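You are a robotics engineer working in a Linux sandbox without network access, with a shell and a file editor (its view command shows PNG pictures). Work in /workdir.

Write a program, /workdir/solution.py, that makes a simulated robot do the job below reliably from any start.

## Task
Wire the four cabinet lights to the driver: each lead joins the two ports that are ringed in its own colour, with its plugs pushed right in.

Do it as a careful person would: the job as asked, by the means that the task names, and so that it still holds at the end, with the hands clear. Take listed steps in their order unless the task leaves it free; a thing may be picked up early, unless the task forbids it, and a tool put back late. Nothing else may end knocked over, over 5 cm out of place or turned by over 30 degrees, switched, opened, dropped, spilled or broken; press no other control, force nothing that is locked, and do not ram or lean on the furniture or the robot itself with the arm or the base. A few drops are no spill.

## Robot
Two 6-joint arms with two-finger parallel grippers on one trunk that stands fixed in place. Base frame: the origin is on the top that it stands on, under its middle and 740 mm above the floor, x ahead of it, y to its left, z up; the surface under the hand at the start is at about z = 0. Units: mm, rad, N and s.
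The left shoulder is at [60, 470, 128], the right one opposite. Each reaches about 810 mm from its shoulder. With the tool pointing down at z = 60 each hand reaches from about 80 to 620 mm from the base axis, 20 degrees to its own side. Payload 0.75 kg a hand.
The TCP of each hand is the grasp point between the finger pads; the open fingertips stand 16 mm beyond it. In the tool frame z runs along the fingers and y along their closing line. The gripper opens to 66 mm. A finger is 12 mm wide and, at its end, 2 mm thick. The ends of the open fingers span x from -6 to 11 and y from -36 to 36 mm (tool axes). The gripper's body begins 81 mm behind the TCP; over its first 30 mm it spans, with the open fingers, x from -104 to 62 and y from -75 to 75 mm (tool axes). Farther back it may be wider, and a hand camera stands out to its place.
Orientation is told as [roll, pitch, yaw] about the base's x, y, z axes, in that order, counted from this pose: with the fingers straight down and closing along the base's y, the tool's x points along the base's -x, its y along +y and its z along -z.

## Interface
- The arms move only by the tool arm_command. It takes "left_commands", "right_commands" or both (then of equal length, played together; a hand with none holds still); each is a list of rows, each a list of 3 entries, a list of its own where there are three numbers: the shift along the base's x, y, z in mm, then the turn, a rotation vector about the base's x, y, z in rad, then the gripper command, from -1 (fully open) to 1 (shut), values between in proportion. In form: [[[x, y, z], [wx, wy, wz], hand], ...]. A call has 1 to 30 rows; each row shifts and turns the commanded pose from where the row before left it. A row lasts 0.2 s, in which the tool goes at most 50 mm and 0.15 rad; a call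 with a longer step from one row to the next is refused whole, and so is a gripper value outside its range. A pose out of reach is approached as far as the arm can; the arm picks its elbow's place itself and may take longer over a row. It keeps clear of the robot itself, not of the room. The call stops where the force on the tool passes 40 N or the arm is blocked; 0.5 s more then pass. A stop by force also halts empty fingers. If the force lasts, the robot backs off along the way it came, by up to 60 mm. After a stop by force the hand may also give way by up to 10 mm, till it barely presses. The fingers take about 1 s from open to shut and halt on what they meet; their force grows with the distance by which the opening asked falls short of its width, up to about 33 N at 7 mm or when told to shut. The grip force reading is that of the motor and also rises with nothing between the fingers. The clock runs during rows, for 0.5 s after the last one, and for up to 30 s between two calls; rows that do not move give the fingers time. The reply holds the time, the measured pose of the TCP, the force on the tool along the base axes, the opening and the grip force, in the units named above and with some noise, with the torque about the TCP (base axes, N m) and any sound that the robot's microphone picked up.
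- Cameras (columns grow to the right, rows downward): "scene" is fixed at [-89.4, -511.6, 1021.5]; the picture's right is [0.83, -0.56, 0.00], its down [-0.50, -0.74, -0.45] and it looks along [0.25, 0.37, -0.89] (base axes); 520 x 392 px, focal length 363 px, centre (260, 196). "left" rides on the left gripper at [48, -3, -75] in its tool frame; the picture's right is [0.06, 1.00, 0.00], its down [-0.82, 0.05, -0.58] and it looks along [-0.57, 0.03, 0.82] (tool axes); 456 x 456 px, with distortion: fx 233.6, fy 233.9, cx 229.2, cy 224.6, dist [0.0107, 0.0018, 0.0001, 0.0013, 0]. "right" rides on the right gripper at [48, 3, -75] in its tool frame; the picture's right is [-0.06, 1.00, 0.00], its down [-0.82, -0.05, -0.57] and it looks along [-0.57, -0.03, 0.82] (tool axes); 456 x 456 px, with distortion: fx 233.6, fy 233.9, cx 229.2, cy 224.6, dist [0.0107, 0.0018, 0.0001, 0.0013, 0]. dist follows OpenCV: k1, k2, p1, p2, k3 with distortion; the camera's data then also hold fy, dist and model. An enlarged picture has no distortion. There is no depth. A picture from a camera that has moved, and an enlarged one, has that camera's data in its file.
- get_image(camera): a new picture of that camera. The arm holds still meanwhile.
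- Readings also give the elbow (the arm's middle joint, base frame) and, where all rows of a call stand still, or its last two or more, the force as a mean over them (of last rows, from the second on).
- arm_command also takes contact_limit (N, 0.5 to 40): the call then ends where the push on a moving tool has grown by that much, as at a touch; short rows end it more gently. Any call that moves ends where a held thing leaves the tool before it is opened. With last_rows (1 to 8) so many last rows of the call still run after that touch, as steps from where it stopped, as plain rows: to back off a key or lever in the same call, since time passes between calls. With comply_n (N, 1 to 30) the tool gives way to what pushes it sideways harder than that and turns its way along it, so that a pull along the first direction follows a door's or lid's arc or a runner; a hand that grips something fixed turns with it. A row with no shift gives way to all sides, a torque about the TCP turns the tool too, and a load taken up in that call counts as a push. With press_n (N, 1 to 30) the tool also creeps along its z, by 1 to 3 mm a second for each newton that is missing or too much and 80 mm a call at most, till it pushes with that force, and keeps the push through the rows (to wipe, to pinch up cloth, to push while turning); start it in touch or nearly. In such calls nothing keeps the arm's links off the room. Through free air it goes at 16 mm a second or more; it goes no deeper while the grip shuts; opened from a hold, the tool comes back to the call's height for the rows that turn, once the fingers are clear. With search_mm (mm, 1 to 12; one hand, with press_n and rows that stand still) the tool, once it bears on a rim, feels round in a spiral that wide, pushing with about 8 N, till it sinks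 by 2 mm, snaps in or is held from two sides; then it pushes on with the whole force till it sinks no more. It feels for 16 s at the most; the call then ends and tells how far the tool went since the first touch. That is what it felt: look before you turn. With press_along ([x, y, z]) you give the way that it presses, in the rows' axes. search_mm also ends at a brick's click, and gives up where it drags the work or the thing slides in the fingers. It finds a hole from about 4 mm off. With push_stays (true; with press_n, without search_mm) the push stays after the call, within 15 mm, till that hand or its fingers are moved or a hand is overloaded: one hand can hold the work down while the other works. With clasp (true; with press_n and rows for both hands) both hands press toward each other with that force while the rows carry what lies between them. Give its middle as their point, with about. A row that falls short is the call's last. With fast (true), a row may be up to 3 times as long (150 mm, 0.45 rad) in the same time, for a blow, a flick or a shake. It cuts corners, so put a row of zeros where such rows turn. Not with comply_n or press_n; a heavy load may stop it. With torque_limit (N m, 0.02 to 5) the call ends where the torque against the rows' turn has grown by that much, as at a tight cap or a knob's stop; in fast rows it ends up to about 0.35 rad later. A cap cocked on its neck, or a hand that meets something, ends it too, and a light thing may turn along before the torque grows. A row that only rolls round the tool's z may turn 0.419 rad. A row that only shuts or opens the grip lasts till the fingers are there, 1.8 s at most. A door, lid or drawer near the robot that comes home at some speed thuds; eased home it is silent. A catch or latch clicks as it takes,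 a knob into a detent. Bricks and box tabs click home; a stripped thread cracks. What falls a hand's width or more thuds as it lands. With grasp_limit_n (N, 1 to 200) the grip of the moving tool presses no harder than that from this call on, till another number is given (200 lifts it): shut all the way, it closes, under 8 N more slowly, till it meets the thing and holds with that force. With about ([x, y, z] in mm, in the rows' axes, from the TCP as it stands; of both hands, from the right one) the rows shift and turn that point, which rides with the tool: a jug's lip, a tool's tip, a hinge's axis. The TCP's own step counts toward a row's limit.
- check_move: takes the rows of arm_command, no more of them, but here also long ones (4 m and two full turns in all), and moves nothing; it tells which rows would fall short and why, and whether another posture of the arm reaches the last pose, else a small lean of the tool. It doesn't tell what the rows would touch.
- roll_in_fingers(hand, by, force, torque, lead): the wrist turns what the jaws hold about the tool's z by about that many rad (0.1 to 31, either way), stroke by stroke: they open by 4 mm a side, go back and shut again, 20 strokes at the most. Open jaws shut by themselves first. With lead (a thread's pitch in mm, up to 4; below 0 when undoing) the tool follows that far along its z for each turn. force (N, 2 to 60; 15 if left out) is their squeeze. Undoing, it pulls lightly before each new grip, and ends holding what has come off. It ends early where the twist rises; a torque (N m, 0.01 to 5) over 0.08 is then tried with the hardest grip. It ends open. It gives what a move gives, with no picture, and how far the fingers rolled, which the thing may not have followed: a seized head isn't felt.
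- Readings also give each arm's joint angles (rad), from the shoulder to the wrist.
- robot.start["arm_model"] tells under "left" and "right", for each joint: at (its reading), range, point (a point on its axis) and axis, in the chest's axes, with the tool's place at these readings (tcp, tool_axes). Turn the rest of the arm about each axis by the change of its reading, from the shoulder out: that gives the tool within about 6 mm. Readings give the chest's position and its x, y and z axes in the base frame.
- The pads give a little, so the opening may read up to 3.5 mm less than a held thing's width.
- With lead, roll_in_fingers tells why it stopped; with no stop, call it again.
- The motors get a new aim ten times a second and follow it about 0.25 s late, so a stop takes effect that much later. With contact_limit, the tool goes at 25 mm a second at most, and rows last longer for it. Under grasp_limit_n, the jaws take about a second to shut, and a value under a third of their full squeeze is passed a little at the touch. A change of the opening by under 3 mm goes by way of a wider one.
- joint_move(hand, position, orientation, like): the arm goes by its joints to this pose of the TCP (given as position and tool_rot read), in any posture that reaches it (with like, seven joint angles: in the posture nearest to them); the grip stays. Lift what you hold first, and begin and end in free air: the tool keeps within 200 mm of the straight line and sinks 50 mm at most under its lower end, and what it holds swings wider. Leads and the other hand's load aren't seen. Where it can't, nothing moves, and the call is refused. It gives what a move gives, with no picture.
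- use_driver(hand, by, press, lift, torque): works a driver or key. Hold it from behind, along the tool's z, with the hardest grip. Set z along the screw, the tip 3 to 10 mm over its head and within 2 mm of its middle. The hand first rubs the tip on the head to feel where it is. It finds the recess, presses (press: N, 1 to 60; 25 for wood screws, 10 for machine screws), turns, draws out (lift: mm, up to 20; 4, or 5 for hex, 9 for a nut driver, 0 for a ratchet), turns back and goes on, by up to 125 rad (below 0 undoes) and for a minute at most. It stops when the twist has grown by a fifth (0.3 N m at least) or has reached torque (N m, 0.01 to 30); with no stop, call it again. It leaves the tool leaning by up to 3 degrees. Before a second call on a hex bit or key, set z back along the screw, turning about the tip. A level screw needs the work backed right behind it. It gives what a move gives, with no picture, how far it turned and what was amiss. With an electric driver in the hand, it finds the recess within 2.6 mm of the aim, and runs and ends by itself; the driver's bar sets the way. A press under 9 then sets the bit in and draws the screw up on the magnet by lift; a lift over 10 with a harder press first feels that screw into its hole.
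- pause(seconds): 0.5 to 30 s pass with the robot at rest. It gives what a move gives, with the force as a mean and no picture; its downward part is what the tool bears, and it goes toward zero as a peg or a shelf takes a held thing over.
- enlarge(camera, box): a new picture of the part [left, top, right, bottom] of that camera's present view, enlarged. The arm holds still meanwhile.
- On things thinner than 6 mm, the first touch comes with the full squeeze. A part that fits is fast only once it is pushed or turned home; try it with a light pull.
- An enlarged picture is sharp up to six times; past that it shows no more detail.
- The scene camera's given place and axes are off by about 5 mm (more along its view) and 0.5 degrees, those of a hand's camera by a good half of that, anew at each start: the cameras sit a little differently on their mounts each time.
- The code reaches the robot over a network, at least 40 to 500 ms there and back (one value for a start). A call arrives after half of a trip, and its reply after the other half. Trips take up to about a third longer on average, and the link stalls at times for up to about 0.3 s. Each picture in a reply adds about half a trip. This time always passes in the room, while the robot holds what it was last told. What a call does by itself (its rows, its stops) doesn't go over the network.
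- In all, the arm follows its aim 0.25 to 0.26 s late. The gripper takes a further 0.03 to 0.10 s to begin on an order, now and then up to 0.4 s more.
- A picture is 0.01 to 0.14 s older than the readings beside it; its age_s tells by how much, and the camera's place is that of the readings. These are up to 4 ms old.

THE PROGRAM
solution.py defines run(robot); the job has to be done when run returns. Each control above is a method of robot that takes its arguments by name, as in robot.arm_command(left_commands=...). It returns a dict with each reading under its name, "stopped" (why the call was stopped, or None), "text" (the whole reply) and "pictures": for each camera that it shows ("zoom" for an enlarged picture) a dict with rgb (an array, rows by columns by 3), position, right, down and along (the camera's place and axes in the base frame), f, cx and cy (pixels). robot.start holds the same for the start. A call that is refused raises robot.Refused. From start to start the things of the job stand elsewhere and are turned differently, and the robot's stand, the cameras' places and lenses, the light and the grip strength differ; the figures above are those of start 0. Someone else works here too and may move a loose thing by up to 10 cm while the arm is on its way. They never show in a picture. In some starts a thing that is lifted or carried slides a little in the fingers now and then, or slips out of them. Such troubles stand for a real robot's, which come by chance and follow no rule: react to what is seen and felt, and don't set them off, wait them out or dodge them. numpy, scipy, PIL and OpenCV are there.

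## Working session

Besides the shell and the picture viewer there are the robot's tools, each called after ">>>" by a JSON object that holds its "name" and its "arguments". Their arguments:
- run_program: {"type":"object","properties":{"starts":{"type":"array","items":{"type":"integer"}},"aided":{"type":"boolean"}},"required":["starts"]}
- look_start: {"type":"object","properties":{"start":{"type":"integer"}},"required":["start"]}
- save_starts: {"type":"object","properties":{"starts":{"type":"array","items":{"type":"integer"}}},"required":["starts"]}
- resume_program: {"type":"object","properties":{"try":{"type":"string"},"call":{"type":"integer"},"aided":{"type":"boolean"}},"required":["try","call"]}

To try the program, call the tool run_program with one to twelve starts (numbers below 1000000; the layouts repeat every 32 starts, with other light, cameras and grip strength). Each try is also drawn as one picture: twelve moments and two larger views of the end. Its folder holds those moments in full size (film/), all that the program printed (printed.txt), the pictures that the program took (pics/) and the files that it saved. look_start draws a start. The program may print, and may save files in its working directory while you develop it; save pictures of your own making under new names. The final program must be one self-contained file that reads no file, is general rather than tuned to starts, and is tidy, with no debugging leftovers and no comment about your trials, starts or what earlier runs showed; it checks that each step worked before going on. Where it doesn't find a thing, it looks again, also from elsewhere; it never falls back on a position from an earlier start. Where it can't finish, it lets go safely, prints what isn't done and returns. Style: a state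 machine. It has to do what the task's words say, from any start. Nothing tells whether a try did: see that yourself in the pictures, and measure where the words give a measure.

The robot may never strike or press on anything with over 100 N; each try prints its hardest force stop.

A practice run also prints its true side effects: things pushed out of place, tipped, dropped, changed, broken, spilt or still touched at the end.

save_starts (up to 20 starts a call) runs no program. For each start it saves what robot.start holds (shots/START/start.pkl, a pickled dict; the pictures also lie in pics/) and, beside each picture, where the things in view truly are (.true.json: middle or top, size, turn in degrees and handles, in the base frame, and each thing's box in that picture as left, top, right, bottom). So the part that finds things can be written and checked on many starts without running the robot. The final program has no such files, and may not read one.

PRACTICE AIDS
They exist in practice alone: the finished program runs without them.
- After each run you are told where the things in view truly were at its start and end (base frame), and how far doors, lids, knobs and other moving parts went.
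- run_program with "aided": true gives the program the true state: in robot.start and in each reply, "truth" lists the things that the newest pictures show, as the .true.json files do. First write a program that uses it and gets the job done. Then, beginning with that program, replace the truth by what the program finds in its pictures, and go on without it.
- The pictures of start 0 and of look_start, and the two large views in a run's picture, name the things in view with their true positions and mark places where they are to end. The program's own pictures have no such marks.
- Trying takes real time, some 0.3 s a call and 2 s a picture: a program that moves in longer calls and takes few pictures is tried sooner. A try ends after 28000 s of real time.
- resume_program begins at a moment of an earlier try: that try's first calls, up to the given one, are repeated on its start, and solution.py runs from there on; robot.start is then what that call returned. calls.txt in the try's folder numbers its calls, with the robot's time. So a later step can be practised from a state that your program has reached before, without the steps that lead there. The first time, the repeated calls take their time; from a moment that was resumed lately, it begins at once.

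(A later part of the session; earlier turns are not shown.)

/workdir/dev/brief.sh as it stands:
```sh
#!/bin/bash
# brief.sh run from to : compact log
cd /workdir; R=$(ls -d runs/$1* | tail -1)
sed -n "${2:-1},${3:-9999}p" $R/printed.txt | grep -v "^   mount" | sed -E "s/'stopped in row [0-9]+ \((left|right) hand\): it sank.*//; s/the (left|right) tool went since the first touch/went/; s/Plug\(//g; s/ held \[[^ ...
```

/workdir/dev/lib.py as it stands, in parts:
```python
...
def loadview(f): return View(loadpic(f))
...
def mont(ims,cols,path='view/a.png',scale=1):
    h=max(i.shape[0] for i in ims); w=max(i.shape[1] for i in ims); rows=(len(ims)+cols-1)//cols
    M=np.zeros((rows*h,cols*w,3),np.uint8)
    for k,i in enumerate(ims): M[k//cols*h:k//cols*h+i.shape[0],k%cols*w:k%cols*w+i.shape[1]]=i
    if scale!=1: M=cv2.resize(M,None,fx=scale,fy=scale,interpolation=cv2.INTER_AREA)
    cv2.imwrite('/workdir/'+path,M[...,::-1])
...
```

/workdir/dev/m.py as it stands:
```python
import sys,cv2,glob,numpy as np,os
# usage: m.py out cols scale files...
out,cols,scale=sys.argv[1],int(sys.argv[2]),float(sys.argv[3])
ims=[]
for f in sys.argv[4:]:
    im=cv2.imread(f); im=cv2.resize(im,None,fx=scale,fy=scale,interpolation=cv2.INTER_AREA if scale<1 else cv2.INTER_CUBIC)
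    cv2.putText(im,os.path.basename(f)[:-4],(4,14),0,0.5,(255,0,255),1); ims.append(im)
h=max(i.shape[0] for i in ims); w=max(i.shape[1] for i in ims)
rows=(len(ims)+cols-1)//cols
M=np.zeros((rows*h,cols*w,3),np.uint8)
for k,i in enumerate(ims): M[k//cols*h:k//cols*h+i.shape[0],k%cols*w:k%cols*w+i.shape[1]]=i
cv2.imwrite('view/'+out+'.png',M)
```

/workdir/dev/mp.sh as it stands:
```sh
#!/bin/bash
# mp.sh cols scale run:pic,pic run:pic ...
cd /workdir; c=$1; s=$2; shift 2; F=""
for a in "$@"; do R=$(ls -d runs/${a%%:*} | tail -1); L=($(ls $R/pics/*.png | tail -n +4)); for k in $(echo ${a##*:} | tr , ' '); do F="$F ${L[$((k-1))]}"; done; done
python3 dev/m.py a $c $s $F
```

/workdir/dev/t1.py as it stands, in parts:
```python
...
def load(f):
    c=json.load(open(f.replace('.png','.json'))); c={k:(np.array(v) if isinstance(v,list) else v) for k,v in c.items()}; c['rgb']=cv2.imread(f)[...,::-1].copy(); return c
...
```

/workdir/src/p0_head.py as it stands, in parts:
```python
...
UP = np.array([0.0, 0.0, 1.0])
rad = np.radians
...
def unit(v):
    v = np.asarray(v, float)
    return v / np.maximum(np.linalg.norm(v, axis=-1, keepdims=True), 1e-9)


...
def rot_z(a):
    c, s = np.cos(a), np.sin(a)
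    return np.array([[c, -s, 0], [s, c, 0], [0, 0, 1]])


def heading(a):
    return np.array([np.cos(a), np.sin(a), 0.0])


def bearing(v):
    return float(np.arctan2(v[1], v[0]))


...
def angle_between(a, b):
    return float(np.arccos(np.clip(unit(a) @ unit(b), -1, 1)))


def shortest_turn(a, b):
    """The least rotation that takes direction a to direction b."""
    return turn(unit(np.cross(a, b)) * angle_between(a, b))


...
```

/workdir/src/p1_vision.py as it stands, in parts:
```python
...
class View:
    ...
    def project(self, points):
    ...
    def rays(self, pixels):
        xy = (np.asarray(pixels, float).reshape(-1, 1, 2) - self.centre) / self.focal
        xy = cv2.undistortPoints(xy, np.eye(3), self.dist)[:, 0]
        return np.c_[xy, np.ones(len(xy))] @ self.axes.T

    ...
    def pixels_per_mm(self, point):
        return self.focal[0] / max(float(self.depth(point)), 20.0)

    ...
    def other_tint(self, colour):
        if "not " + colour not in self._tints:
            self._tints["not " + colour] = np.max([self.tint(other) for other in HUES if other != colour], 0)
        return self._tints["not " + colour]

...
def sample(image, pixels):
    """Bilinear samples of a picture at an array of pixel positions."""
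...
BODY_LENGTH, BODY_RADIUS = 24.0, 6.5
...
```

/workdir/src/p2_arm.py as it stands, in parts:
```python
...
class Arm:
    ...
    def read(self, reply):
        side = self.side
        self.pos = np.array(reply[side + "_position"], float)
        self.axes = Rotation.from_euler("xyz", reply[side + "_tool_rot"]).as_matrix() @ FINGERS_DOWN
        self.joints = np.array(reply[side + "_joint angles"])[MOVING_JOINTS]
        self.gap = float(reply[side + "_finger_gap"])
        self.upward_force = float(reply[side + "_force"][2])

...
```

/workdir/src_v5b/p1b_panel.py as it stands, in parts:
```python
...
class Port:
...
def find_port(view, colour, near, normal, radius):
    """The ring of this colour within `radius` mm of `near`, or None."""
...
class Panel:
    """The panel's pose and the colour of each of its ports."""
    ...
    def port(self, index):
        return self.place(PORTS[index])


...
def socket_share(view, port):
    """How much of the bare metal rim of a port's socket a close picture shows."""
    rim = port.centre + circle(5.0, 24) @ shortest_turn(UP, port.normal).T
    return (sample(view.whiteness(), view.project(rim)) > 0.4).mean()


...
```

```bash
cd /workdir; dev/brief.sh 026_start18 58 150 | cut -c1-100
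```

```text
 hold False [0 -35] room 25
 again [336 433 10] brg -79 dip -2 q0.75 m0.06) tool [331 455 19]
 hold False [0 -35] room 25
 again [336 433 10] brg -79 dip -2 q0.75 m0.06) tool [331 455 19]
 hold False [0 -35] room 25
 grip ang 34 ahead 5 q1.00 True
== carry t128 pic29 left yellow 5
 grip ang 30 ahead 5 q0.88 True
== align t140 pic30 left yellow 5
 port [374 92 41] q0.85 off along -16 across 11 h 21 az 60 ang 30 ahead 5 q0.88
 port [382 94 44] q0.76 off along -5 across 3 h 15 az 60 ang 30 ahead 5 q0.88
 port [382 94 44] q0.54 off along 0 across -0 h 3 az 60 ang 30 ahead 5 q0.79
== insert t148 pic33 left yellow 5
 port [383 94 44] q0.43 off along 1 across -0 h -2 az 60 ang 30 ahead 5 q0.78
 port [383 94 44] q0.48 off along -0 across 0 h -2 az 60 ang 30 ahead 5 q0.84
== push t153 pic35 left yellow 5
 push [387 105 71] F 7 q5 1.37
 push [387 104 69] F 9 q5 1.37
 push [387 104 68] F 13 q5 1.37
 push [386 103 67] F 15 q5 1.38
 push [387 103 67 ] F 16 q5 1.37
 push [387 103 66] F 20 q5 1.37
 push [387 103 65] F 21 q5 1.37
 push [387 103 65] F 24 q5 1.36
Setback: the yellow plug didn't snap in
== recover t161 pic35 left yellow 5
 grip ang 27 ahead 5 q0.77 True
== carry t164 pic36 left yellow 5
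 grip ang 26 ahead 5 q0.62 True
== align t170 pic37 left yellow 5
 port [373 88 42] q0.81 off along 8 across -5 h 31 az 30 ang 26 ahead 5 q0.62
 port [379 92 44] q0.61 off along -7 across -1 h 15 az 30 ang 26 ahead 5 q0.62
 port [379 92 44] q0.61 off along 1 across -0 h 3 az 30 ang 26 ahead 5 q0.86
== insert t179 pic40 left yellow 5
 port [379 92 44] q0.61 off along 1 across -0 h -2 az 30 ang 26 ahead 5 q0.75
 port [379 92 44] q0.61 off along 1 across -0 h -4 az 30 ang 26 ahead 5 q0.75
== push t183 pic42 left yellow 5
 push [388 100 69] F 6 q5 1.86
 push [389 100 69] F 7 q5 1.88
 push [389 100 68 ] F 10 q5 1.88
 push [389 100 66] F 13 q5 1.88
 push [389 100 65] F 16 q5 1.87
 l t190 n1 [390 100 63] F [-14 19 18] gap 11 q5 1.86 ['heard: snap']
 push [390 100 63] F 18 q5 1.86
 l t191 n1 [390 100 63] F [7 -2 1 ] gap 11 q5 1.87 ['stopped in row 1 (left hand): the force on the 
Setback: a move of the left arm ended early
== recover t191 pic42 left yellow 5
 l t193 n4 [391 99 98] F [-1 0 -5] gap 11 q5 1.92 ['heard: pop']
 grip ang 26 ahead 4 q0.84 True
== carry t194 pic43 left yellow 5
 grip ang 27 ahead 4 q0.78 True
== align t198 pic44 left yellow 5
 port [373 87 42] q0.80 off along 1 across -2 h 38 az 40 ang 27 ahead 4 q0.78
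 port [381 91 45] q0.65 off along -6 across -0 h 16 az 40 ang 27 ahead 4 q0.62
 port [381 92 45] q0.41 off along -1 across -1 h 1 az 40 ang 27 ahead 4 q0.75
 port [382 92 45] q0.41 off along 0 across -1 h 3 az 40 ang 27 ahead 4 q0.71
 port [382 92 45] q0.43 off along 1 across -2 h 4 az 40 ang 28 ahead 4 q0.75
== insert t216 pic49 left yellow 5
 port [384 94 45] q0.37 off along -2 across -0 h -2 az 40 ang 28 ahead 4 q0.88
 port [384 94 45] q0.41 off along -2 across -0 h -2 az 40 ang 28 ahead 4 q0.88
 port [385 95 45] q0.43 off along -3 across -0 h -2 az 40 ang 28 ahead 4 q0.85
== push t222 pic52 left yellow 5
 push [391 103 70] F 5 q5 1.70
 push [391 103 68] F 7 q5 1.72
 push [391 102 67] F 10 q5 1.72
 push [391 102 67] F 14 q5 1.71
 push [391 102 65] F 16 q5 1.70
 push [393 101 64] F 18 q5 1.70
 push [393 101 64 ] F 20 q5 1.70
 push [393 101 64 ] F 20 q5 1.69
 push [393 101 63] F 22 q5 1.69
Setback: the yellow plug didn't snap in
== recover t232 pic52 left yellow 5
 l t234 n5 [392 101 65] F [4 0 -11] gap 11 q5 1.69 ['heard: snap']
 l t235 n4 [395 96 116] F [-0 0 -6] gap 11 q5 1.73 ['heard: pop']
== lay_down t235 pic52 left yellow 5
 laid [501 220 14] brg -90 dip -0 q0.85 m0.50) left
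 hold False [0 -40] room 17
== grasp t258 pic52 left yellow 5
 again [504 224 18] brg -87 dip -4 q0.95 m0.09) tool [502 242 22]
 hold False [0 -40] room 20
 again [504 224 18 ] brg -87 dip -1 q0.95 m0.10) tool [501 244 24]
 hold False [0 -40] room 21
 again [504 224 17] brg -87 dip -0 q0.95 m0.10) tool [501 244 25 ]
 hold False [0 -40] room 20
 again [504 224 17] brg -87 dip -0 q0.95 m0.10) tool [503 246 25]
 hold False [0 -40] room 20
 grip ang 35 ahead 5 q0.81 True
== carry t272 pic57 left yellow 5
 grip ang 34 ahead 5 q1.00 True
== align t281 pic58 left yellow 5
 port [377 89 43] q0.91 off along 3 across -5 h 41 az 70 ang 34 ahead 5 q1.00
 port [385 94 44] q0.78 off along -5 across 5 h 18 az 70 ang 34 ahead 5 q0.90
```

```bash
cd /workdir; ls runs/026_start15/film | tail -4; dev/mp.sh 4 0.8 026_start1:81,171,116,117,162,152 026_start15:142,160
```

```text
08_729s.png
09_855s.png
10_1057s.png
11_1226s.png
```

View /workdir/view/a.png

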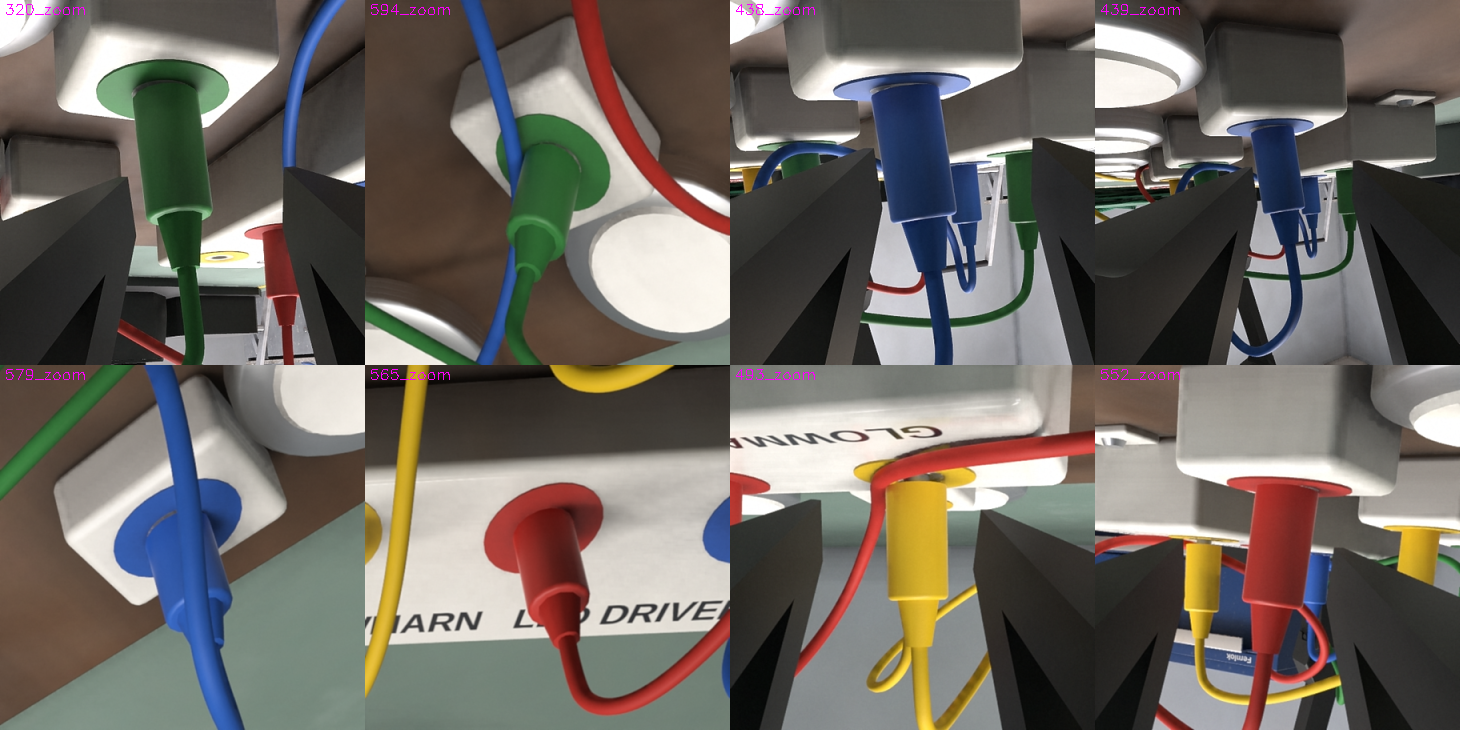

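```bash
cd /workdir; grep -n "green 6\|examine 6\|snap\|pop" runs/026_start4/printed.txt | cut -c1-100 | awk -F: '$1>140' | head -48; dev/brief.sh 026_start4 166 198 | grep -v again | cut -c1-90
```

```text
144:== carry t338 pic76 right green 6
146:== align t350 pic77 right green 6
152:== insert t372 pic82 right green 6
155:== push t377 pic84 right green 6
161:      r t385 n1 [295.2 -61.6  54.9] F [ -7.1 -10.7  19.7] gap 11.4 q5 1.04 ['heard: snap']
165:== release t386 pic84 right green 6
166:    examine 6 pic85 q0.39 False 
167:== regrip t391 pic85 right green 6
168:    examine 6 pic86 q0.39 False 
169:    examine 6 pic87 q0.39 False 
170:    examine 6 pic88 q0.43 False 
171:    examine 6 pic89 None False 
180:== release t408 pic89 right green 6
181:    examine 6 pic90 q0.39 True 
182:== survey t415 pic90 right green 6
184:== choose t422 pic91 right green 6
209:      r t469 n1 [198.7 -66.5  68. ] F [-1.9 -3.3  9.4] gap 11.7 q5 0.76 ['heard: snap']
264:      r t582 n2 [ 271.7 -160.9   52.6] F [-7.5 -5.1  9.6] gap 11.7 q5 1.07 ['heard: snap']
304:      l t671 n1 [248.7  97.6  60.9] F [-6.9 13.2 16.1] gap 11.7 q5 0.79 ['heard: snap']
354:      l t789 n1 [347.8 142.9  62. ] F [-12.   11.6  13. ] gap 11.7 q5 1.89 ['heard: snap']
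371:    examine 6 pic177 q0.54 None 
374:    examine 6 pic181 q0.59 False 
378:== survey t838 pic185 right green 6
380:== choose t844 pic186 right green 6
381:== inspect t844 pic186 right green 6
395:== revisit t872 pic204 right green 6
396:== regrip t885 pic204 right green 6
397:    examine 6 pic205 None False 
399:== recover t885 pic205 right green 6
400:== survey t887 pic205 right green 6
402:== choose t892 pic206 right green 6
403:== inspect t892 pic206 right green 6
418:== revisit t918 pic225 right green 6
419:== regrip t930 pic225 right green 6
420:    examine 6 pic226 q0.37 False 
421:    examine 6 pic227 q0.41 False 
422:    examine 6 pic228 q0.39 False 
423:    examine 6 pic229 None False 
434:== release t949 pic229 right green 6
436:    examine 6 pic230 q0.37 None 
437:== survey t955 pic230 right green 6
439:== choose t962 pic231 right green 6
440:== inspect t962 pic231 right green 6
459:    examine 6 pic255 q0.56 True 
461:== finish t992 pic256 right green 6
 examine 6 pic85 q0.39 False 
== regrip t391 pic85 right green 6
 examine 6 pic86 q0.39 False 
 examine 6 pic87 q0.39 False 
 examine 6 pic88 q0.43 False 
 examine 6 pic89 None False 
 push [295 -62 60 ] F 9 q5 1.06
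 push [295 -62 59] F 10 q5 1.05
 push [295 -62 59] F 12 q5 1.05
 push [295 -62 59] F 15 q5 1.05
 push [295 -62 58] F 15 q5 1.06
 push [295 -62 58] F 19 q5 1.06
 push [295 -62 58] F 22 q5 1.05
 SEATED green off along -1 across -2 h -6.8
== release t408 pic89 right green 6
 examine 6 pic90 q0.39 True 
== survey t415 pic90 right green 6
 panel (array([274.6, 11.2, 6]), -105, 'yrbgrygb')
== choose t422 pic91 right green 6
== find t422 pic91 right green 3
 spot green [[301 -224 -1] brg -110 dip 27 q1.00 m0.08)]
== approach t427 pic93 right green 3
 hold False [0 -12] room 37
== grasp t438 pic94 right green 3
 hold False [0 -12] room 38
 hold False [0 -12] room 37
 grip ang 35 ahead 8 q0.86 True
== carry t446 pic97 right green 3
 grip ang 35 ahead 8 q0.81 True
```

```bash
cd /workdir; dev/mp.sh 4 0.8 026_start4:85,90,177,181,226,230,255,229
```

```text
(no output)
```

View /workdir/view/a.png

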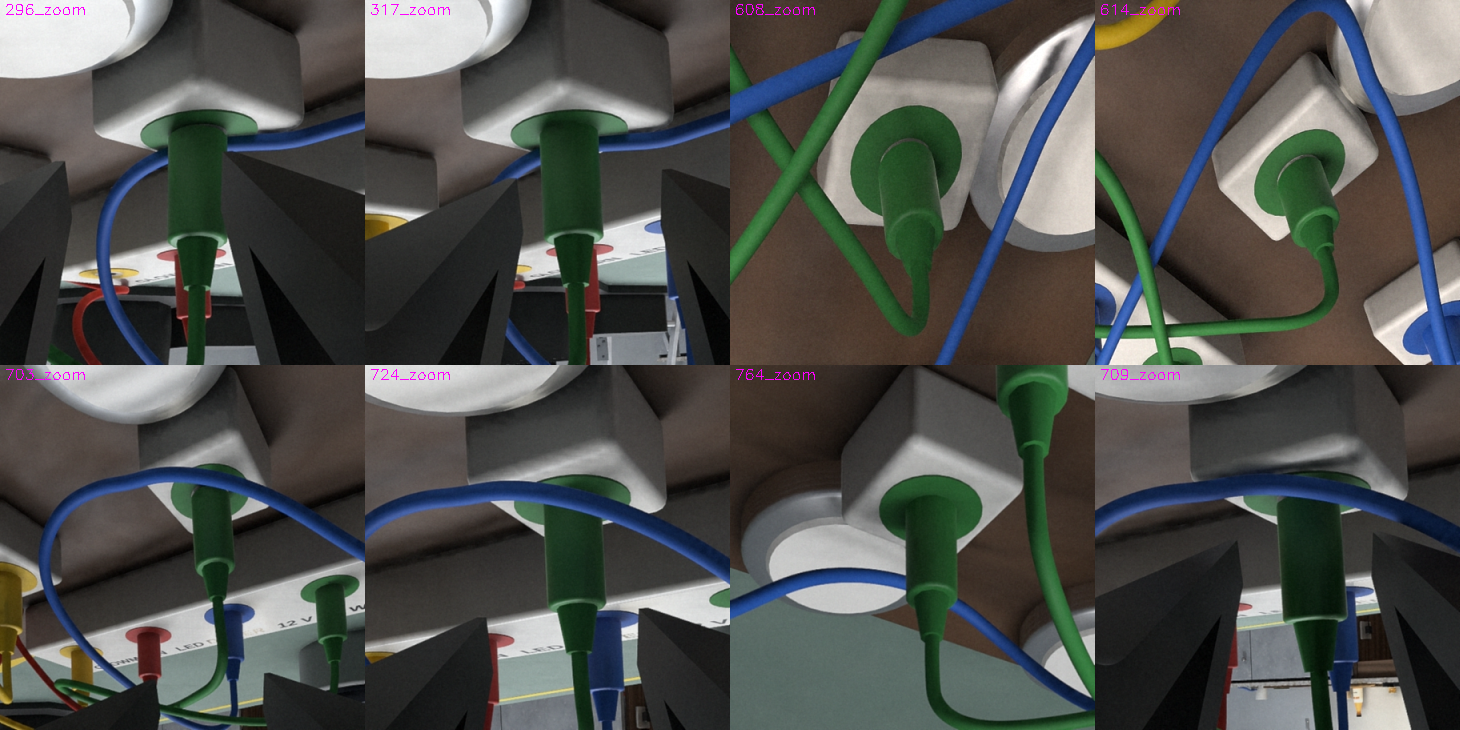

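```bash
cd /workdir; cat > dev/examset.py <<'EOF'
exec(open('/workdir/dev/lib.py').read())
COL=['yellow','red','blue','green','red','yellow','green','blue']
out=[]
for R in sorted(glob.glob('/workdir/runs/%s_*'%sys.argv[1]),key=lambda r:int(r.split('start')[1])):
    f=R+'/log.txt' if os.path.exists(R+'/log.txt') else R+'/printed.txt'
    L=open(f).read().split('\n'); P=[None]+sorted(glob.glob(R+'/pics/*.png'))[3:]; pan=None; st=None; last=None
    for l in L:
        m=re.match(r'   panel \(array\(\[(.*?)\]\), (-?\d+)',l)
        if m: pan=Panel(np.array([float(x) for x in m[1].split(',')]),rot_z(rad(float(m[2]))),COL)
        m=re.match(r'== (\w+)',l)
        if m: st=m[1]
        m=re.match(r'    port \[(.*?)\]',l)
        if m: last=np.array([float(x) for x in m[1].split()])
        m=re.match(r'    examine (\d) pic(\d+) (\S+) (\S+)',l)
        if m and m[3]!='None':
            i=int(m[1]); v=loadview(P[int(m[2])])
            ray=unit(v.rays([v.size/2])[0]); near=last if st=='release' else pan.port(i)
            if st!='release': near=v.pos+ray*((near+UP*12-v.pos)@ray)-UP*12
            p=find_port(v,COL[i],near,UP,14 if st=='release' else 24)
            if p: out.append(dict(run=R.split('/')[-1],pic=int(m[2]),f=P[int(m[2])],i=i,colour=COL[i],state=st,port=(p.centre,p.normal,p.quality),old=m[4]))
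pickle.dump(out,open('/workdir/dev/exam_%s.pkl'%sys.argv[1],'wb')); print(len(out))
EOF
(time python3 dev/examset.py 026) 2>&1 | head -3 & (python3 dev/examset.py 024); wait
```

```text
128
267

real	0m25.946s
```

```bash
cd /workdir; cat > dev/t34.py <<'EOF'
exec(open('/workdir/dev/lib.py').read())
E=pickle.load(open('dev/exam_026.pkl','rb'))+pickle.load(open('dev/exam_024.pkl','rb'))
def foot_gap(view, colour, port):
    axes = shortest_turn(UP, port.normal)
    eye = (view.pos - port.centre) @ axes
    elevation = np.pi / 2 - angle_between(eye, UP)
    turns = rad(np.linspace(-40, 40, 9))
    foot = port.centre + BODY_RADIUS * np.array([heading(bearing(eye) + a) for a in turns]) @ axes.T
    heights = np.arange(-2.5, 7.01, 0.1)
    px = view.project(foot[:, None] + heights[:, None] * port.normal)
    tint = sample(view.tint(colour), px); other = sample(view.other_tint(colour), px)
    rgb = sample(view.rgb, px)
    body = np.median(sample(view.tint(colour), view.project(foot[:, None] + np.array([9, 14, 19])[:, None] * port.normal)), 0).min()
    return elevation, body, tint, other, rgb, heights
rows=[]
for e in E:
    v=loadview(e['f']); p=Port(*e['port']); el,body,tint,other,rgb,h=foot_gap(v,e['colour'],p)
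    e.update(el=el,body=body,tint=tint,other=other,rgb=rgb,ss=socket_share(v,p))
    c=v.project(p.centre); k=v.pixels_per_mm(p.centre); up=unit(v.project(p.centre+p.normal)-c); rt=np.array([-up[1],up[0]])
    gx,gy=np.meshgrid(np.linspace(-15,15,120),np.linspace(11,-9,80)); e['crop']=np.clip(sample(v.rgb,c+k*(gx[...,None]*rt+gy[...,None]*up)),0,255).astype(np.uint8)
pickle.dump(E,open('dev/exam_all.pkl','wb'))
print(np.percentile(np.degrees([e['el'] for e in E]),[0,5,25,50,75,95,100]))
for e in E:
    if e['ss']>0.3: print(e['run'],e['pic'],e['state'],'el %.0f ss %.2f body %.2f'%(np.degrees(e['el']),e['ss'],e['body']),e['old'])
EOF
python3 dev/t34.py
cat > dev/t35.py <<'EOF'
exec(open('/workdir/dev/lib.py').read())
E=pickle.load(open('dev/exam_all.pkl','rb')); h=np.arange(-2.5, 7.01, 0.1)
def gap(e):
    t=e['tint']; free=e['other'].max(1)<0.2
    if e['body']<0.25 or free.sum()<5 or e['el']>rad(55): return None
    left=np.maximum.accumulate(t,1); right=np.maximum.accumulate(t[:,::-1],1)[:,::-1]
    level=np.minimum(left,right); d=np.clip(1-t/np.maximum(level,0.05),0,1); d=np.where(d>0.12,d,0).sum(1)*0.1
    return float(np.median(d[free]))
for e in E: e['g']=gap(e)
S=sorted([e for e in E if e['g'] is not None],key=lambda e:-e['g']); print(len(E),len(S),np.percentile([e['g'] for e in S],[50,70,80,90,95]))
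ims=[]
for e in S[:60]:
    im=e['crop'].copy(); cv2.putText(im,'%s.%s %d'%(e['run'][2],e['run'].split('start')[1],e['pic']),(1,9),0,.35,(255,0,255),1); cv2.putText(im,'%.2f e%.0f %s'%(e['g'],np.degrees(e['el']),e['old'][0]),(1,77),0,.35,(255,0,255),1); ims.append(im)
mont(ims,10,scale=1.25)
EOF
python3 dev/t35.py
```

```text
[ 0.28 13.21 21.6  42.95 54.19 64.24 76.49]
026_start15 160 release el 0 ss 0.67 body 0.71 None
026_start19 101 release el 0 ss 0.54 body 0.72 None
395 275 [0.   0.   0.21 0.66 0.93]
```

View /workdir/view/a.png

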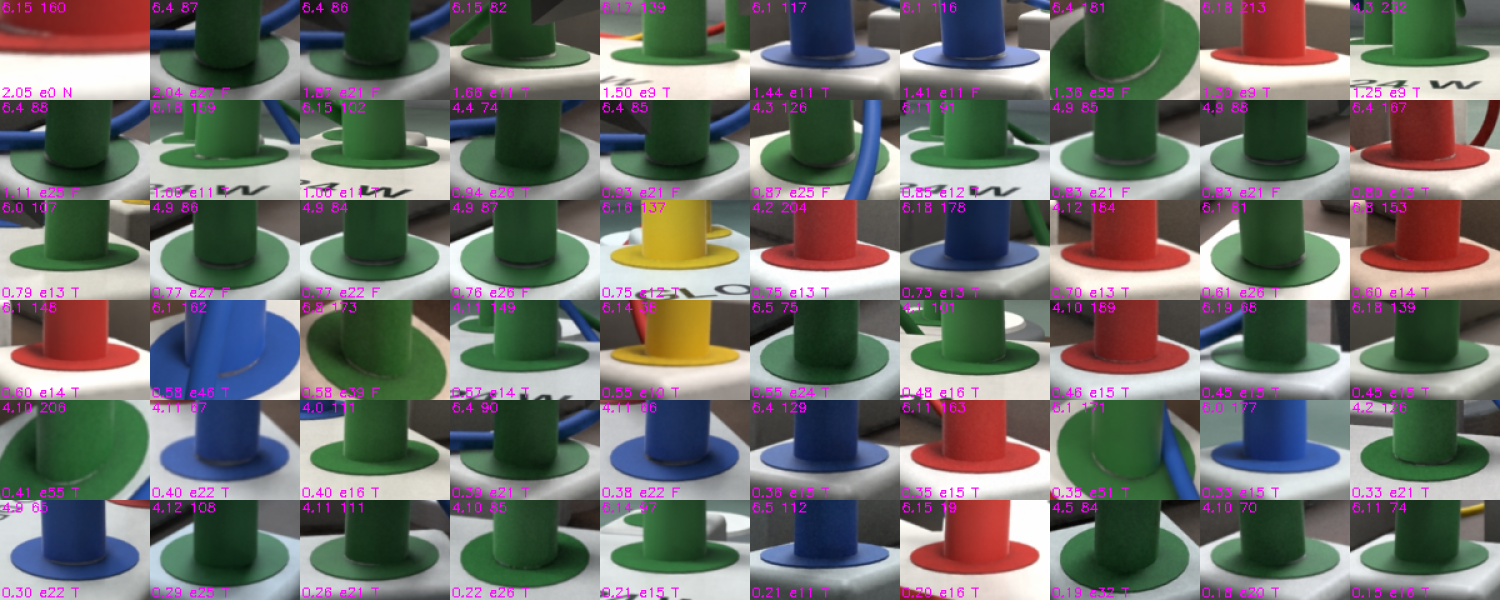

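```bash
cd /workdir; cat > dev/t35.py <<'EOF'
exec(open('/workdir/dev/lib.py').read())
E=pickle.load(open('dev/exam_all.pkl','rb')); h=np.arange(-2.5, 7.01, 0.1)
def gap(e):
    t=e['tint']; free=e['other'].max(1)<0.2
    if e['body']<0.25 or free.sum()<5 or not rad(6)<e['el']<rad(55): return None
    level=cv2.morphologyEx(t,cv2.MORPH_CLOSE,np.ones((1,25),np.uint8))
    d=np.maximum(1-t/np.maximum(level,0.05), np.where(t<0.3*e['body'],1,0)*((h>-0.5)&(h<3)))
    d=np.where(d>0.12,d,0)[:,(h>-1.5)&(h<4)].sum(1)*0.1
    return float(np.median(d[free]))
for e in E: e['g']=gap(e)
ims=[]
for lo,hi,n in ((0,30,40),(30,90,20)):
  S=sorted([e for e in E if e['g'] is not None and rad(lo)<e['el']<rad(hi)],key=lambda e:-e['g']); print(len(E),len(S),np.percentile([e['g'] for e in S],[50,70,80,90,95]))
  for e in S[:n]:
    im=e['crop'].copy(); cv2.putText(im,'%s.%s %d'%(e['run'][2],e['run'].split('start')[1],e['pic']),(1,9),0,.35,(255,0,255),1); cv2.putText(im,'%.2f e%.0f %s'%(e['g'],np.degrees(e['el']),e['old'][0]),(1,77),0,.35,(255,0,255),1); ims.append(im)
mont(ims,10,scale=1.25)
EOF
python3 dev/t35.py
```

```text
395 150 [0.   0.02 0.11 0.41 0.9 ]
395 123 [0.   0.   0.   0.   0.14]
```

View /workdir/view/a.png

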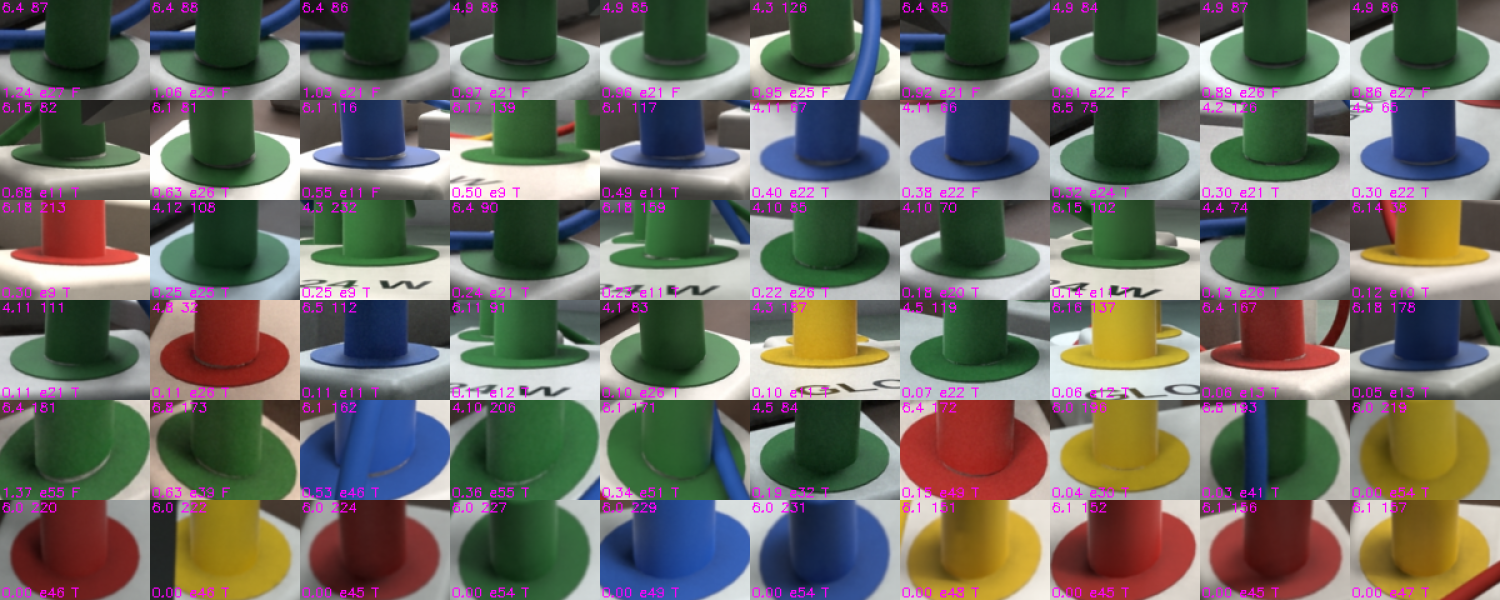

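```bash
cd /workdir; for R in runs/026*; do awk -v r=${R#runs/026_} '/^== /{last=$2" "$5" "$6" "$7} /stopped in row|out of reach/{print r, NR, last, "|", $0}' $R/printed.txt | sed -E 's/ +/ /g' | cut -c1-200; done; dev/brief.sh 026_start17 150 174 | cut -c1-90;  dev/brief.sh 026_start17 214 238 | cut -c1-90; dev/brief.sh 026_start17 292 314 | cut -c1-90
```

```text
start0 144 release right blue 2 | r t309 n5 [194.5 32.3 63.7] F [-2.9 -3.4 0. ] gap 24.3 q5 0.48 ["right hand out of reach, approached as far as the arm can: row 1 (row 1: the arm can't take that pose
start1 59 grasp left yellow 5 | l t134 n3 [239.5 453.9 30.6] F [0.8 1.3 4.7] gap 27.1 q5 1.09 ["left hand out of reach, approached as far as the arm can: row 1 (row 1: the arm would meet the robot's b
start15 46 release left red 1 | l t79 n5 [262.5 9.1 69.5] F [-1.1 -0.3 -1.8] gap 24.4 q5 0.65 ["left hand out of reach, approached as far as the arm can: row 1 (row 1: the arm can't take that pose fro
start15 107 grasp right blue 2 | r t191 n2 [ 279.4 -424.5 20.6] F [ 1.5 -1.1 -3. ] gap 28.8 q5 0.79 ['stopped in row 2 (right hand): the force on the tool passed its limit at 46 N (the readings are fr
start16 149 release right blue 2 | r t268 n5 [ 316.9 -103.2 51.8] F [ 0.5 1.2 -0.5] gap 16.1 q5 0.64 ['stopped in row 1 (right hand): the force on the tool passed its limit at 40 N (the readings are f
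start16 325 approach left red 4 | l t577 n30 [343.2 128.7 223.1] F [-10.7 14.3 -7.5] gap 65.9 q5 2.20 ['left hand out of reach, approached as far as the arm can: row 26 (row 26: joint 5 at its end (1 
start16 335 approach left red 4 | l t595 n30 [346.7 130.4 222.4] F [-9.4 12.2 -6.2] gap 65.9 q5 2.19 ['left hand out of reach, approached as far as the arm can: row 26 (row 26: joint 5 at its end (1 i
start17 45 release left red 1 | l t84 n5 [228.8 117.7 67.8] F [0.3 0. 0.9] gap 23.6 q5 0.94 ["left hand out of reach, approached as far as the arm can: row 1 (row 1: the arm can't take that pose from 
start17 337 release right blue 7 | r t806 n5 [321.6 -59.1 49.8] F [-4.8 -2.3 0.5] gap 17.2 q5 1.66 ['stopped in row 1 (right hand): the force on the tool passed its limit at 40 N (the readings are fro
start18 43 release left red 1 | l t81 n5 [319.2 75.2 67. ] F [2.1 1.8 0.6] gap 15.4 q5 1.03 ['stopped in row 1 (left hand): the force on the tool passed its limit at 40 N (the readings are from after 
start18 102 push left yellow 5 | l t191 n1 [390.8 100.7 63.1] F [ 7.1 -2.6 1. ] gap 11.5 q5 1.87 ['stopped in row 1 (left hand): the force on the tool passed its limit at 40 N (the readings are from a
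start19 118 release right blue 2 | r t241 n5 [255. -10.3 64.8] F [-0.9 -1.9 -1. ] gap 24.3 q5 0.59 ["right hand out of reach, approached as far as the arm can: row 1 (row 1: the arm can't take that po
start19 158 release right green 6 | r t322 n5 [336.1 -15.9 58.1] F [-2. -2.6 0.5] gap 24.3 q5 1.26 ["right hand out of reach, approached as far as the arm can: row 1 (row 1: the arm can't take that po
start4 435 release right green 6 | r t950 n5 [296.1 -59.5 51. ] F [-3.2 -1.5 -0.3] gap 15.4 q5 1.35 ['stopped in row 1 (right hand): the force on the tool passed its limit at 40 N (the readings are fr
start5 206 release right green 3 | r t339 n5 [191.1 -50.7 54.9] F [-0.3 6.6 -2.4] gap 15.6 q5 0.63 ['stopped in row 1 (right hand): the force on the tool passed its limit at 40 N (the readings are fro
 grip ang 37 ahead 4 q0.99 True
== carry t321 pic69 right green 6
 grip ang 38 ahead 3 q0.71 True
== align t332 pic70 right green 6
 port [304 44 31] q0.81 off along 5 across 10 h 42 az -50 ang 38 ahead 3 q0.71
 port [302 44 31] q0.83 off along -1 across -0 h 19 az -50 ang 38 ahead 4 q0.81
 port [301 44 31] q0.81 off along -1 across -2 h 2 az -50 ang 38 ahead 4 q0.75
 port [302 44 31] q0.83 off along -1 across -2 h 2 az -50 ang 38 ahead 4 q0.88
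 port [302 44 31] q0.85 off along -0 across -2 h 3 az -50 ang 38 ahead 4 q0.82
== insert t352 pic75 right green 6
 port [302 44 31] q0.80 off along 0 across 0 h 0 az -50 ang 38 ahead 4 q0.92
 port [301 44 31] q0.74 off along 0 across 1 h -1 az -50 ang 38 ahead 4 q0.92
 port [301 44 31] q0.78 off along 0 across 2 h -1 az -50 ang 38 ahead 4 q0.90
 port [301 44 31] q0.72 off along -0 across 2 h -1 az -50 ang 38 ahead 4 q0.96
 port [301 44 31] q0.80 off along -0 across 2 h -1 az -50 ang 38 ahead 4 q0.90
 port [301 44 31] q0.83 off along -0 across 1 h -1 az -50 ang 38 ahead 4 q0.96
 port [301 44 31] q0.81 off along 0 across -0 h 0 az -50 ang 38 ahead 4 q0.87
 port [301 44 31] q0.83 off along 0 across 0 h -1 az -50 ang 38 ahead 4 q0.90
 port [302 44 31] q0.80 off along -4 across -1 h 1 az -50 ang 38 ahead 4 q0.94
 port [301 44 31] q0.83 off along -3 across 0 h -1 az -50 ang 37 ahead 4 q0.85
 port [301 43 31] q0.81 off along 0 across -0 h -0 az -50 ang 38 ahead 5 q0.77
 port [301 44 31] q0.85 off along -0 across 0 h -1 az -50 ang 38 ahead 5 q0.73
 port [302 43 32] q0.89 off along -6 across -1 h 3 az -50 ang 38 ahead 5 q0.68
Setback: the green plug didn't find its hole
== recover t399 pic88 right green 6
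 grip ang 37 ahead 5 q0.97 True
== carry t485 pic105 right green 3
 grip ang 36 ahead 4 q0.60 True
== align t494 pic106 right green 3
 port [238 8 43] q1.00 off along -0 across 3 h 31 az -150 ang 36 ahead 4 q0.60
 port [235 9 44] q0.94 off along -0 across 1 h 18 az -150 ang 36 ahead 4 q0.60
 port [235 10 45 ] q0.80 off along 1 across -1 h 4 az -150 ang 36 ahead 4 q0.60
 port [234 10 45 ] q0.89 off along -0 across 0 h 5 az -150 ang 36 ahead 4 q0.60
 port [234 10 45 ] q0.78 off along 1 across -0 h 4 az -150 ang 36 ahead 4 q0.60
== insert t517 pic111 right green 3
 port [234 10 45] q0.67 off along -2 across -1 h -0 az -150 ang 36 ahead 5 q0.64
 port [234 10 44] q0.69 off along -2 across -1 h -1 az -150 ang 36 ahead 5 q0.61
 port [235 10 44] q0.70 off along -2 across -1 h -1 az -150 ang 36 ahead 5 q0.67
 port [234 10 44] q0.70 off along -2 across -0 h -1 az -150 ang 36 ahead 5 q0.67
 port [234 10 44] q0.76 off along -1 across -0 h -1 az -150 ang 36 ahead 5 q0.67
 port [234 10 45] q0.67 off along -1 across -0 h -1 az -150 ang 36 ahead 5 q0.67
 port [233 8 45] q0.69 off along 1 across -0 h -1 az -150 ang 36 ahead 5 q0.67
 port [233 8 45] q0.74 off along 0 across -0 h -2 az -150 ang 36 ahead 5 q0.67
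 port [233 8 44] q0.72 off along -3 across 0 h 1 az -150 ang 36 ahead 5 q0.67
 port [233 8 45 ] q0.70 off along -5 across 0 h -1 az -150 ang 36 ahead 5 q0.67
 port [233 8 45] q0.70 off along 3 across -1 h 0 az -150 ang 36 ahead 5 q0.67
 port [232 8 45 ] q0.69 off along 1 across -0 h -1 az -150 ang 36 ahead 5 q0.67
 port [233 8 44] q0.70 off along -1 across 0 h -1 az -150 ang 36 ahead 5 q0.67
Setback: the green plug didn't find its hole
== recover t575 pic124 right green 3
 grip ang 36 ahead 6 q0.98 True
== carry t696 pic146 right blue 7
 grip ang 38 ahead 6 q0.83 True
== align t706 pic147 right blue 7
 port [317 -56 30] q1.00 off along 8 across 8 h 35 az -50 ang 38 ahead 6 q0.83
 port [316 -56 31] q0.81 off along -1 across -3 h 18 az -50 ang 38 ahead 6 q0.94
 port [316 -56 32 ] q0.69 off along -0 across -0 h 5 az -50 ang 38 ahead 6 q0.82
== insert t715 pic150 right blue 7
 port [316 -56 32] q0.72 off along 0 across 2 h -1 az -50 ang 38 ahead 6 q0.69
 port [316 -56 32] q0.70 off along 0 across 2 h -1 az -50 ang 38 ahead 6 q0.75
 port [316 -56 32 ] q0.76 off along 0 across 2 h -1 az -50 ang 38 ahead 6 q0.77
 port [316 -56 32 ] q0.74 off along 0 across 2 h -1 az -50 ang 38 ahead 6 q0.71
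 port [315 -56 31] q0.72 off along 0 across 1 h -1 az -50 ang 38 ahead 6 q0.75
 port [316 -56 32] q0.69 off along -0 across 1 h -1 az -50 ang 38 ahead 6 q0.71
 port [316 -56 32 ] q0.70 off along 2 across -0 h 0 az -50 ang 38 ahead 6 q0.74
 port [315 -56 32 ] q0.67 off along 2 across -0 h -1 az -50 ang 38 ahead 6 q0.75
 port [315 -56 32 ] q0.67 off along -3 across -2 h -1 az -50 ang 38 ahead 6 q0.78
 port [315 -56 32 ] q0.74 off along -4 across 0 h -2 az -50 ang 38 ahead 6 q0.72
 port [315 -57 32 ] q0.70 off along 3 across -0 h -1 az -50 ang 38 ahead 6 q0.86
 port [315 -56 32] q0.67 off along 2 across -0 h -1 az -50 ang 38 ahead 6 q0.81
 port [315 -56 32] q0.69 off along -4 across -1 h -0 az -50 ang 38 ahead 6 q0.84
Setback: the blue plug didn't find its hole
== recover t768 pic163 right blue 7
```

```bash
cd /workdir; dev/mp.sh 5 0.64 026_start17:75,76,78,80,83,111,113,116,119,121,150,151,154,158,160
```

```text
(no output)
```

View /workdir/view/a.png

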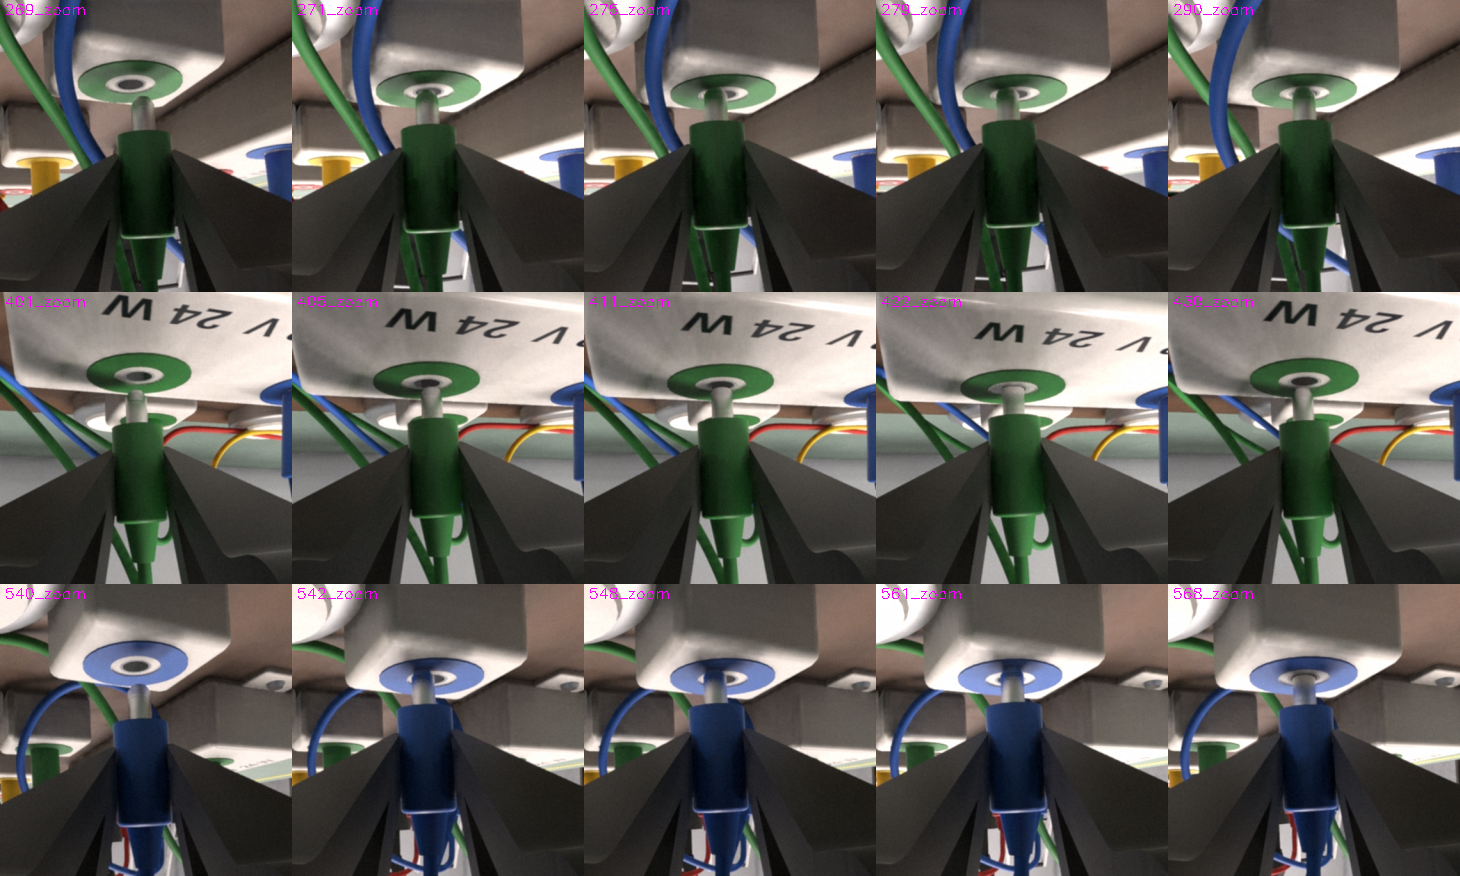

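```bash
cd /workdir; dev/brief.sh 026_start15 96 108 | cut -c1-100; echo; dev/brief.sh 026_start0 236 372 | grep -v "again\|push \[\|port \[\|== survey\|== choose\|panel (\|spot blue \[\]" | uniq | cut -c1-110
```

```text
 spot blue [[308 -380 5] brg 64 dip 2 q1.00 m0.08), [271 -361 11] brg 66 dip 5 q0.96 m0.09)]
== approach t175 pic41 right blue 2
 again [286 -389 11] brg 60 dip -2 q1.00 m0.05) tool [295 -401 92]
 hold False [0 -40] room -1
== grasp t184 pic42 right blue 2
 again [288 -401 8 ] brg 59 dip 3 q0.93 m0.11) tool [276 -408 42]
 hold False [0 -40] room -1
 again [289 -405 9] brg 59 dip -2 q0.96 m0.05) tool [277 -419 20]
 hold False [0 -40] room -1
 again [290 -404 9] brg 59 dip -2 q0.88 m0.05) tool [277 -424 21]
 hold False [0 -40] room 0
 r t191 n2 [279 -424 20] F [1 -1 -3 ] gap 28 q5 0.79 ['stopped in row 2 (right hand): the force on t
Setback: a move of the right arm ended early

 examine 1 pic109 q0.54 True 
== find t496 pic109 right blue 7
 spot blue [[480 119 1] brg 15 dip 13 q0.85 m0.08)]
Setback: the right hand finds no blue plug that it can take
== recover t508 pic113 right blue 7
== find t530 pic115 left blue 7
 spot blue [[489 116 2] brg 8 dip 6 q0.98 m0.05)]
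== approach t558 pic129 left blue 7
 hold False [0 -23] room 9
== grasp t575 pic130 left blue 7
 hold False [0 -23] room 9
 grip ang 29 ahead 6 q1.00 True
== carry t584 pic133 left blue 7
== lay_down t584 pic133 left blue 7
 laid [81 215 5] brg 97 dip 1 q1.00 m0.50) right
== find t627 pic135 right blue 7
 spot blue [[83 208 -2] brg 134 dip 11 q1.00 m0.05)]
Setback: the right hand finds no blue plug that it can take
== recover t630 pic137 right blue 7
== find t646 pic139 left blue 7
 spot blue [[68 213 2] brg 132 dip 10 q1.00 m0.05)]
== approach t653 pic141 left blue 7
 hold False [0 -18] room 5
== grasp t665 pic142 left blue 7
 hold False [0 -18] room 5
 hold False [0 -18] room 4
 grip ang 28 ahead 6 q0.88 True
== carry t676 pic146 left blue 7
== lay_down t676 pic146 left blue 7
 laid [28 163 7 ] brg 140 dip 13 q0.88 m0.50) right
 examine 5 pic149 q0.48 True 
== find t714 pic149 right blue 7
 spot blue [[32 154 -1] brg 153 dip 10 q1.00 m0.06)]
Setback: the right hand finds no blue plug that it can take
== recover t718 pic151 right blue 7
== find t735 pic153 left blue 7
 spot blue [[19 159 5] brg 151 dip 12 q0.80 m0.02)]
== approach t738 pic155 left blue 7
 hold False [0 -23] room -1
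== grasp t749 pic156 left blue 7
 hold False [0 -23] room -4
 grip ang 34 ahead 6 q1.00 True
== carry t758 pic159 left blue 7
== lay_down t758 pic159 left blue 7
 laid [6 183 7] brg 140 dip 7 q1.00 m0.50) left
 hold False [0 -31] room 4
== grasp t775 pic159 left blue 7
 hold False [0 -31] room 1
 grip ang 31 ahead 5 q1.00 True
== carry t799 pic166 left blue 7
 grip ang 31 ahead 4 q0.81 True
== align t808 pic167 left blue 7
== insert t829 pic172 left blue 7
== push t840 pic176 left blue 7
```

```bash
cd /workdir; dev/mp.sh 4 0.8 026_start15:136,138,141,143; cp view/a.png view/b.png; python3 - <<'EOF'
import cv2,glob,numpy as np
P=[None]+sorted(glob.glob('/workdir/runs/026_start15/pics/*.png'))[3:]
a=cv2.imread(P[160])[170:290,70:190]; a=cv2.resize(a,(365,365),interpolation=cv2.INTER_CUBIC)
b=cv2.imread(P[142])[100:220,170:290]; b=cv2.resize(b,(365,365),interpolation=cv2.INTER_CUBIC)
c=cv2.resize(cv2.imread(P[344]),(365,365)); d=cv2.resize(cv2.imread(P[303]),(365,365))
t=cv2.imread('/workdir/view/b.png'); r=np.hstack([b,a,c,d]); r=cv2.resize(r,(t.shape[1],365))
cv2.imwrite('/workdir/view/a.png',np.vstack([t,r]))
EOF
```

```text
(no output)
```

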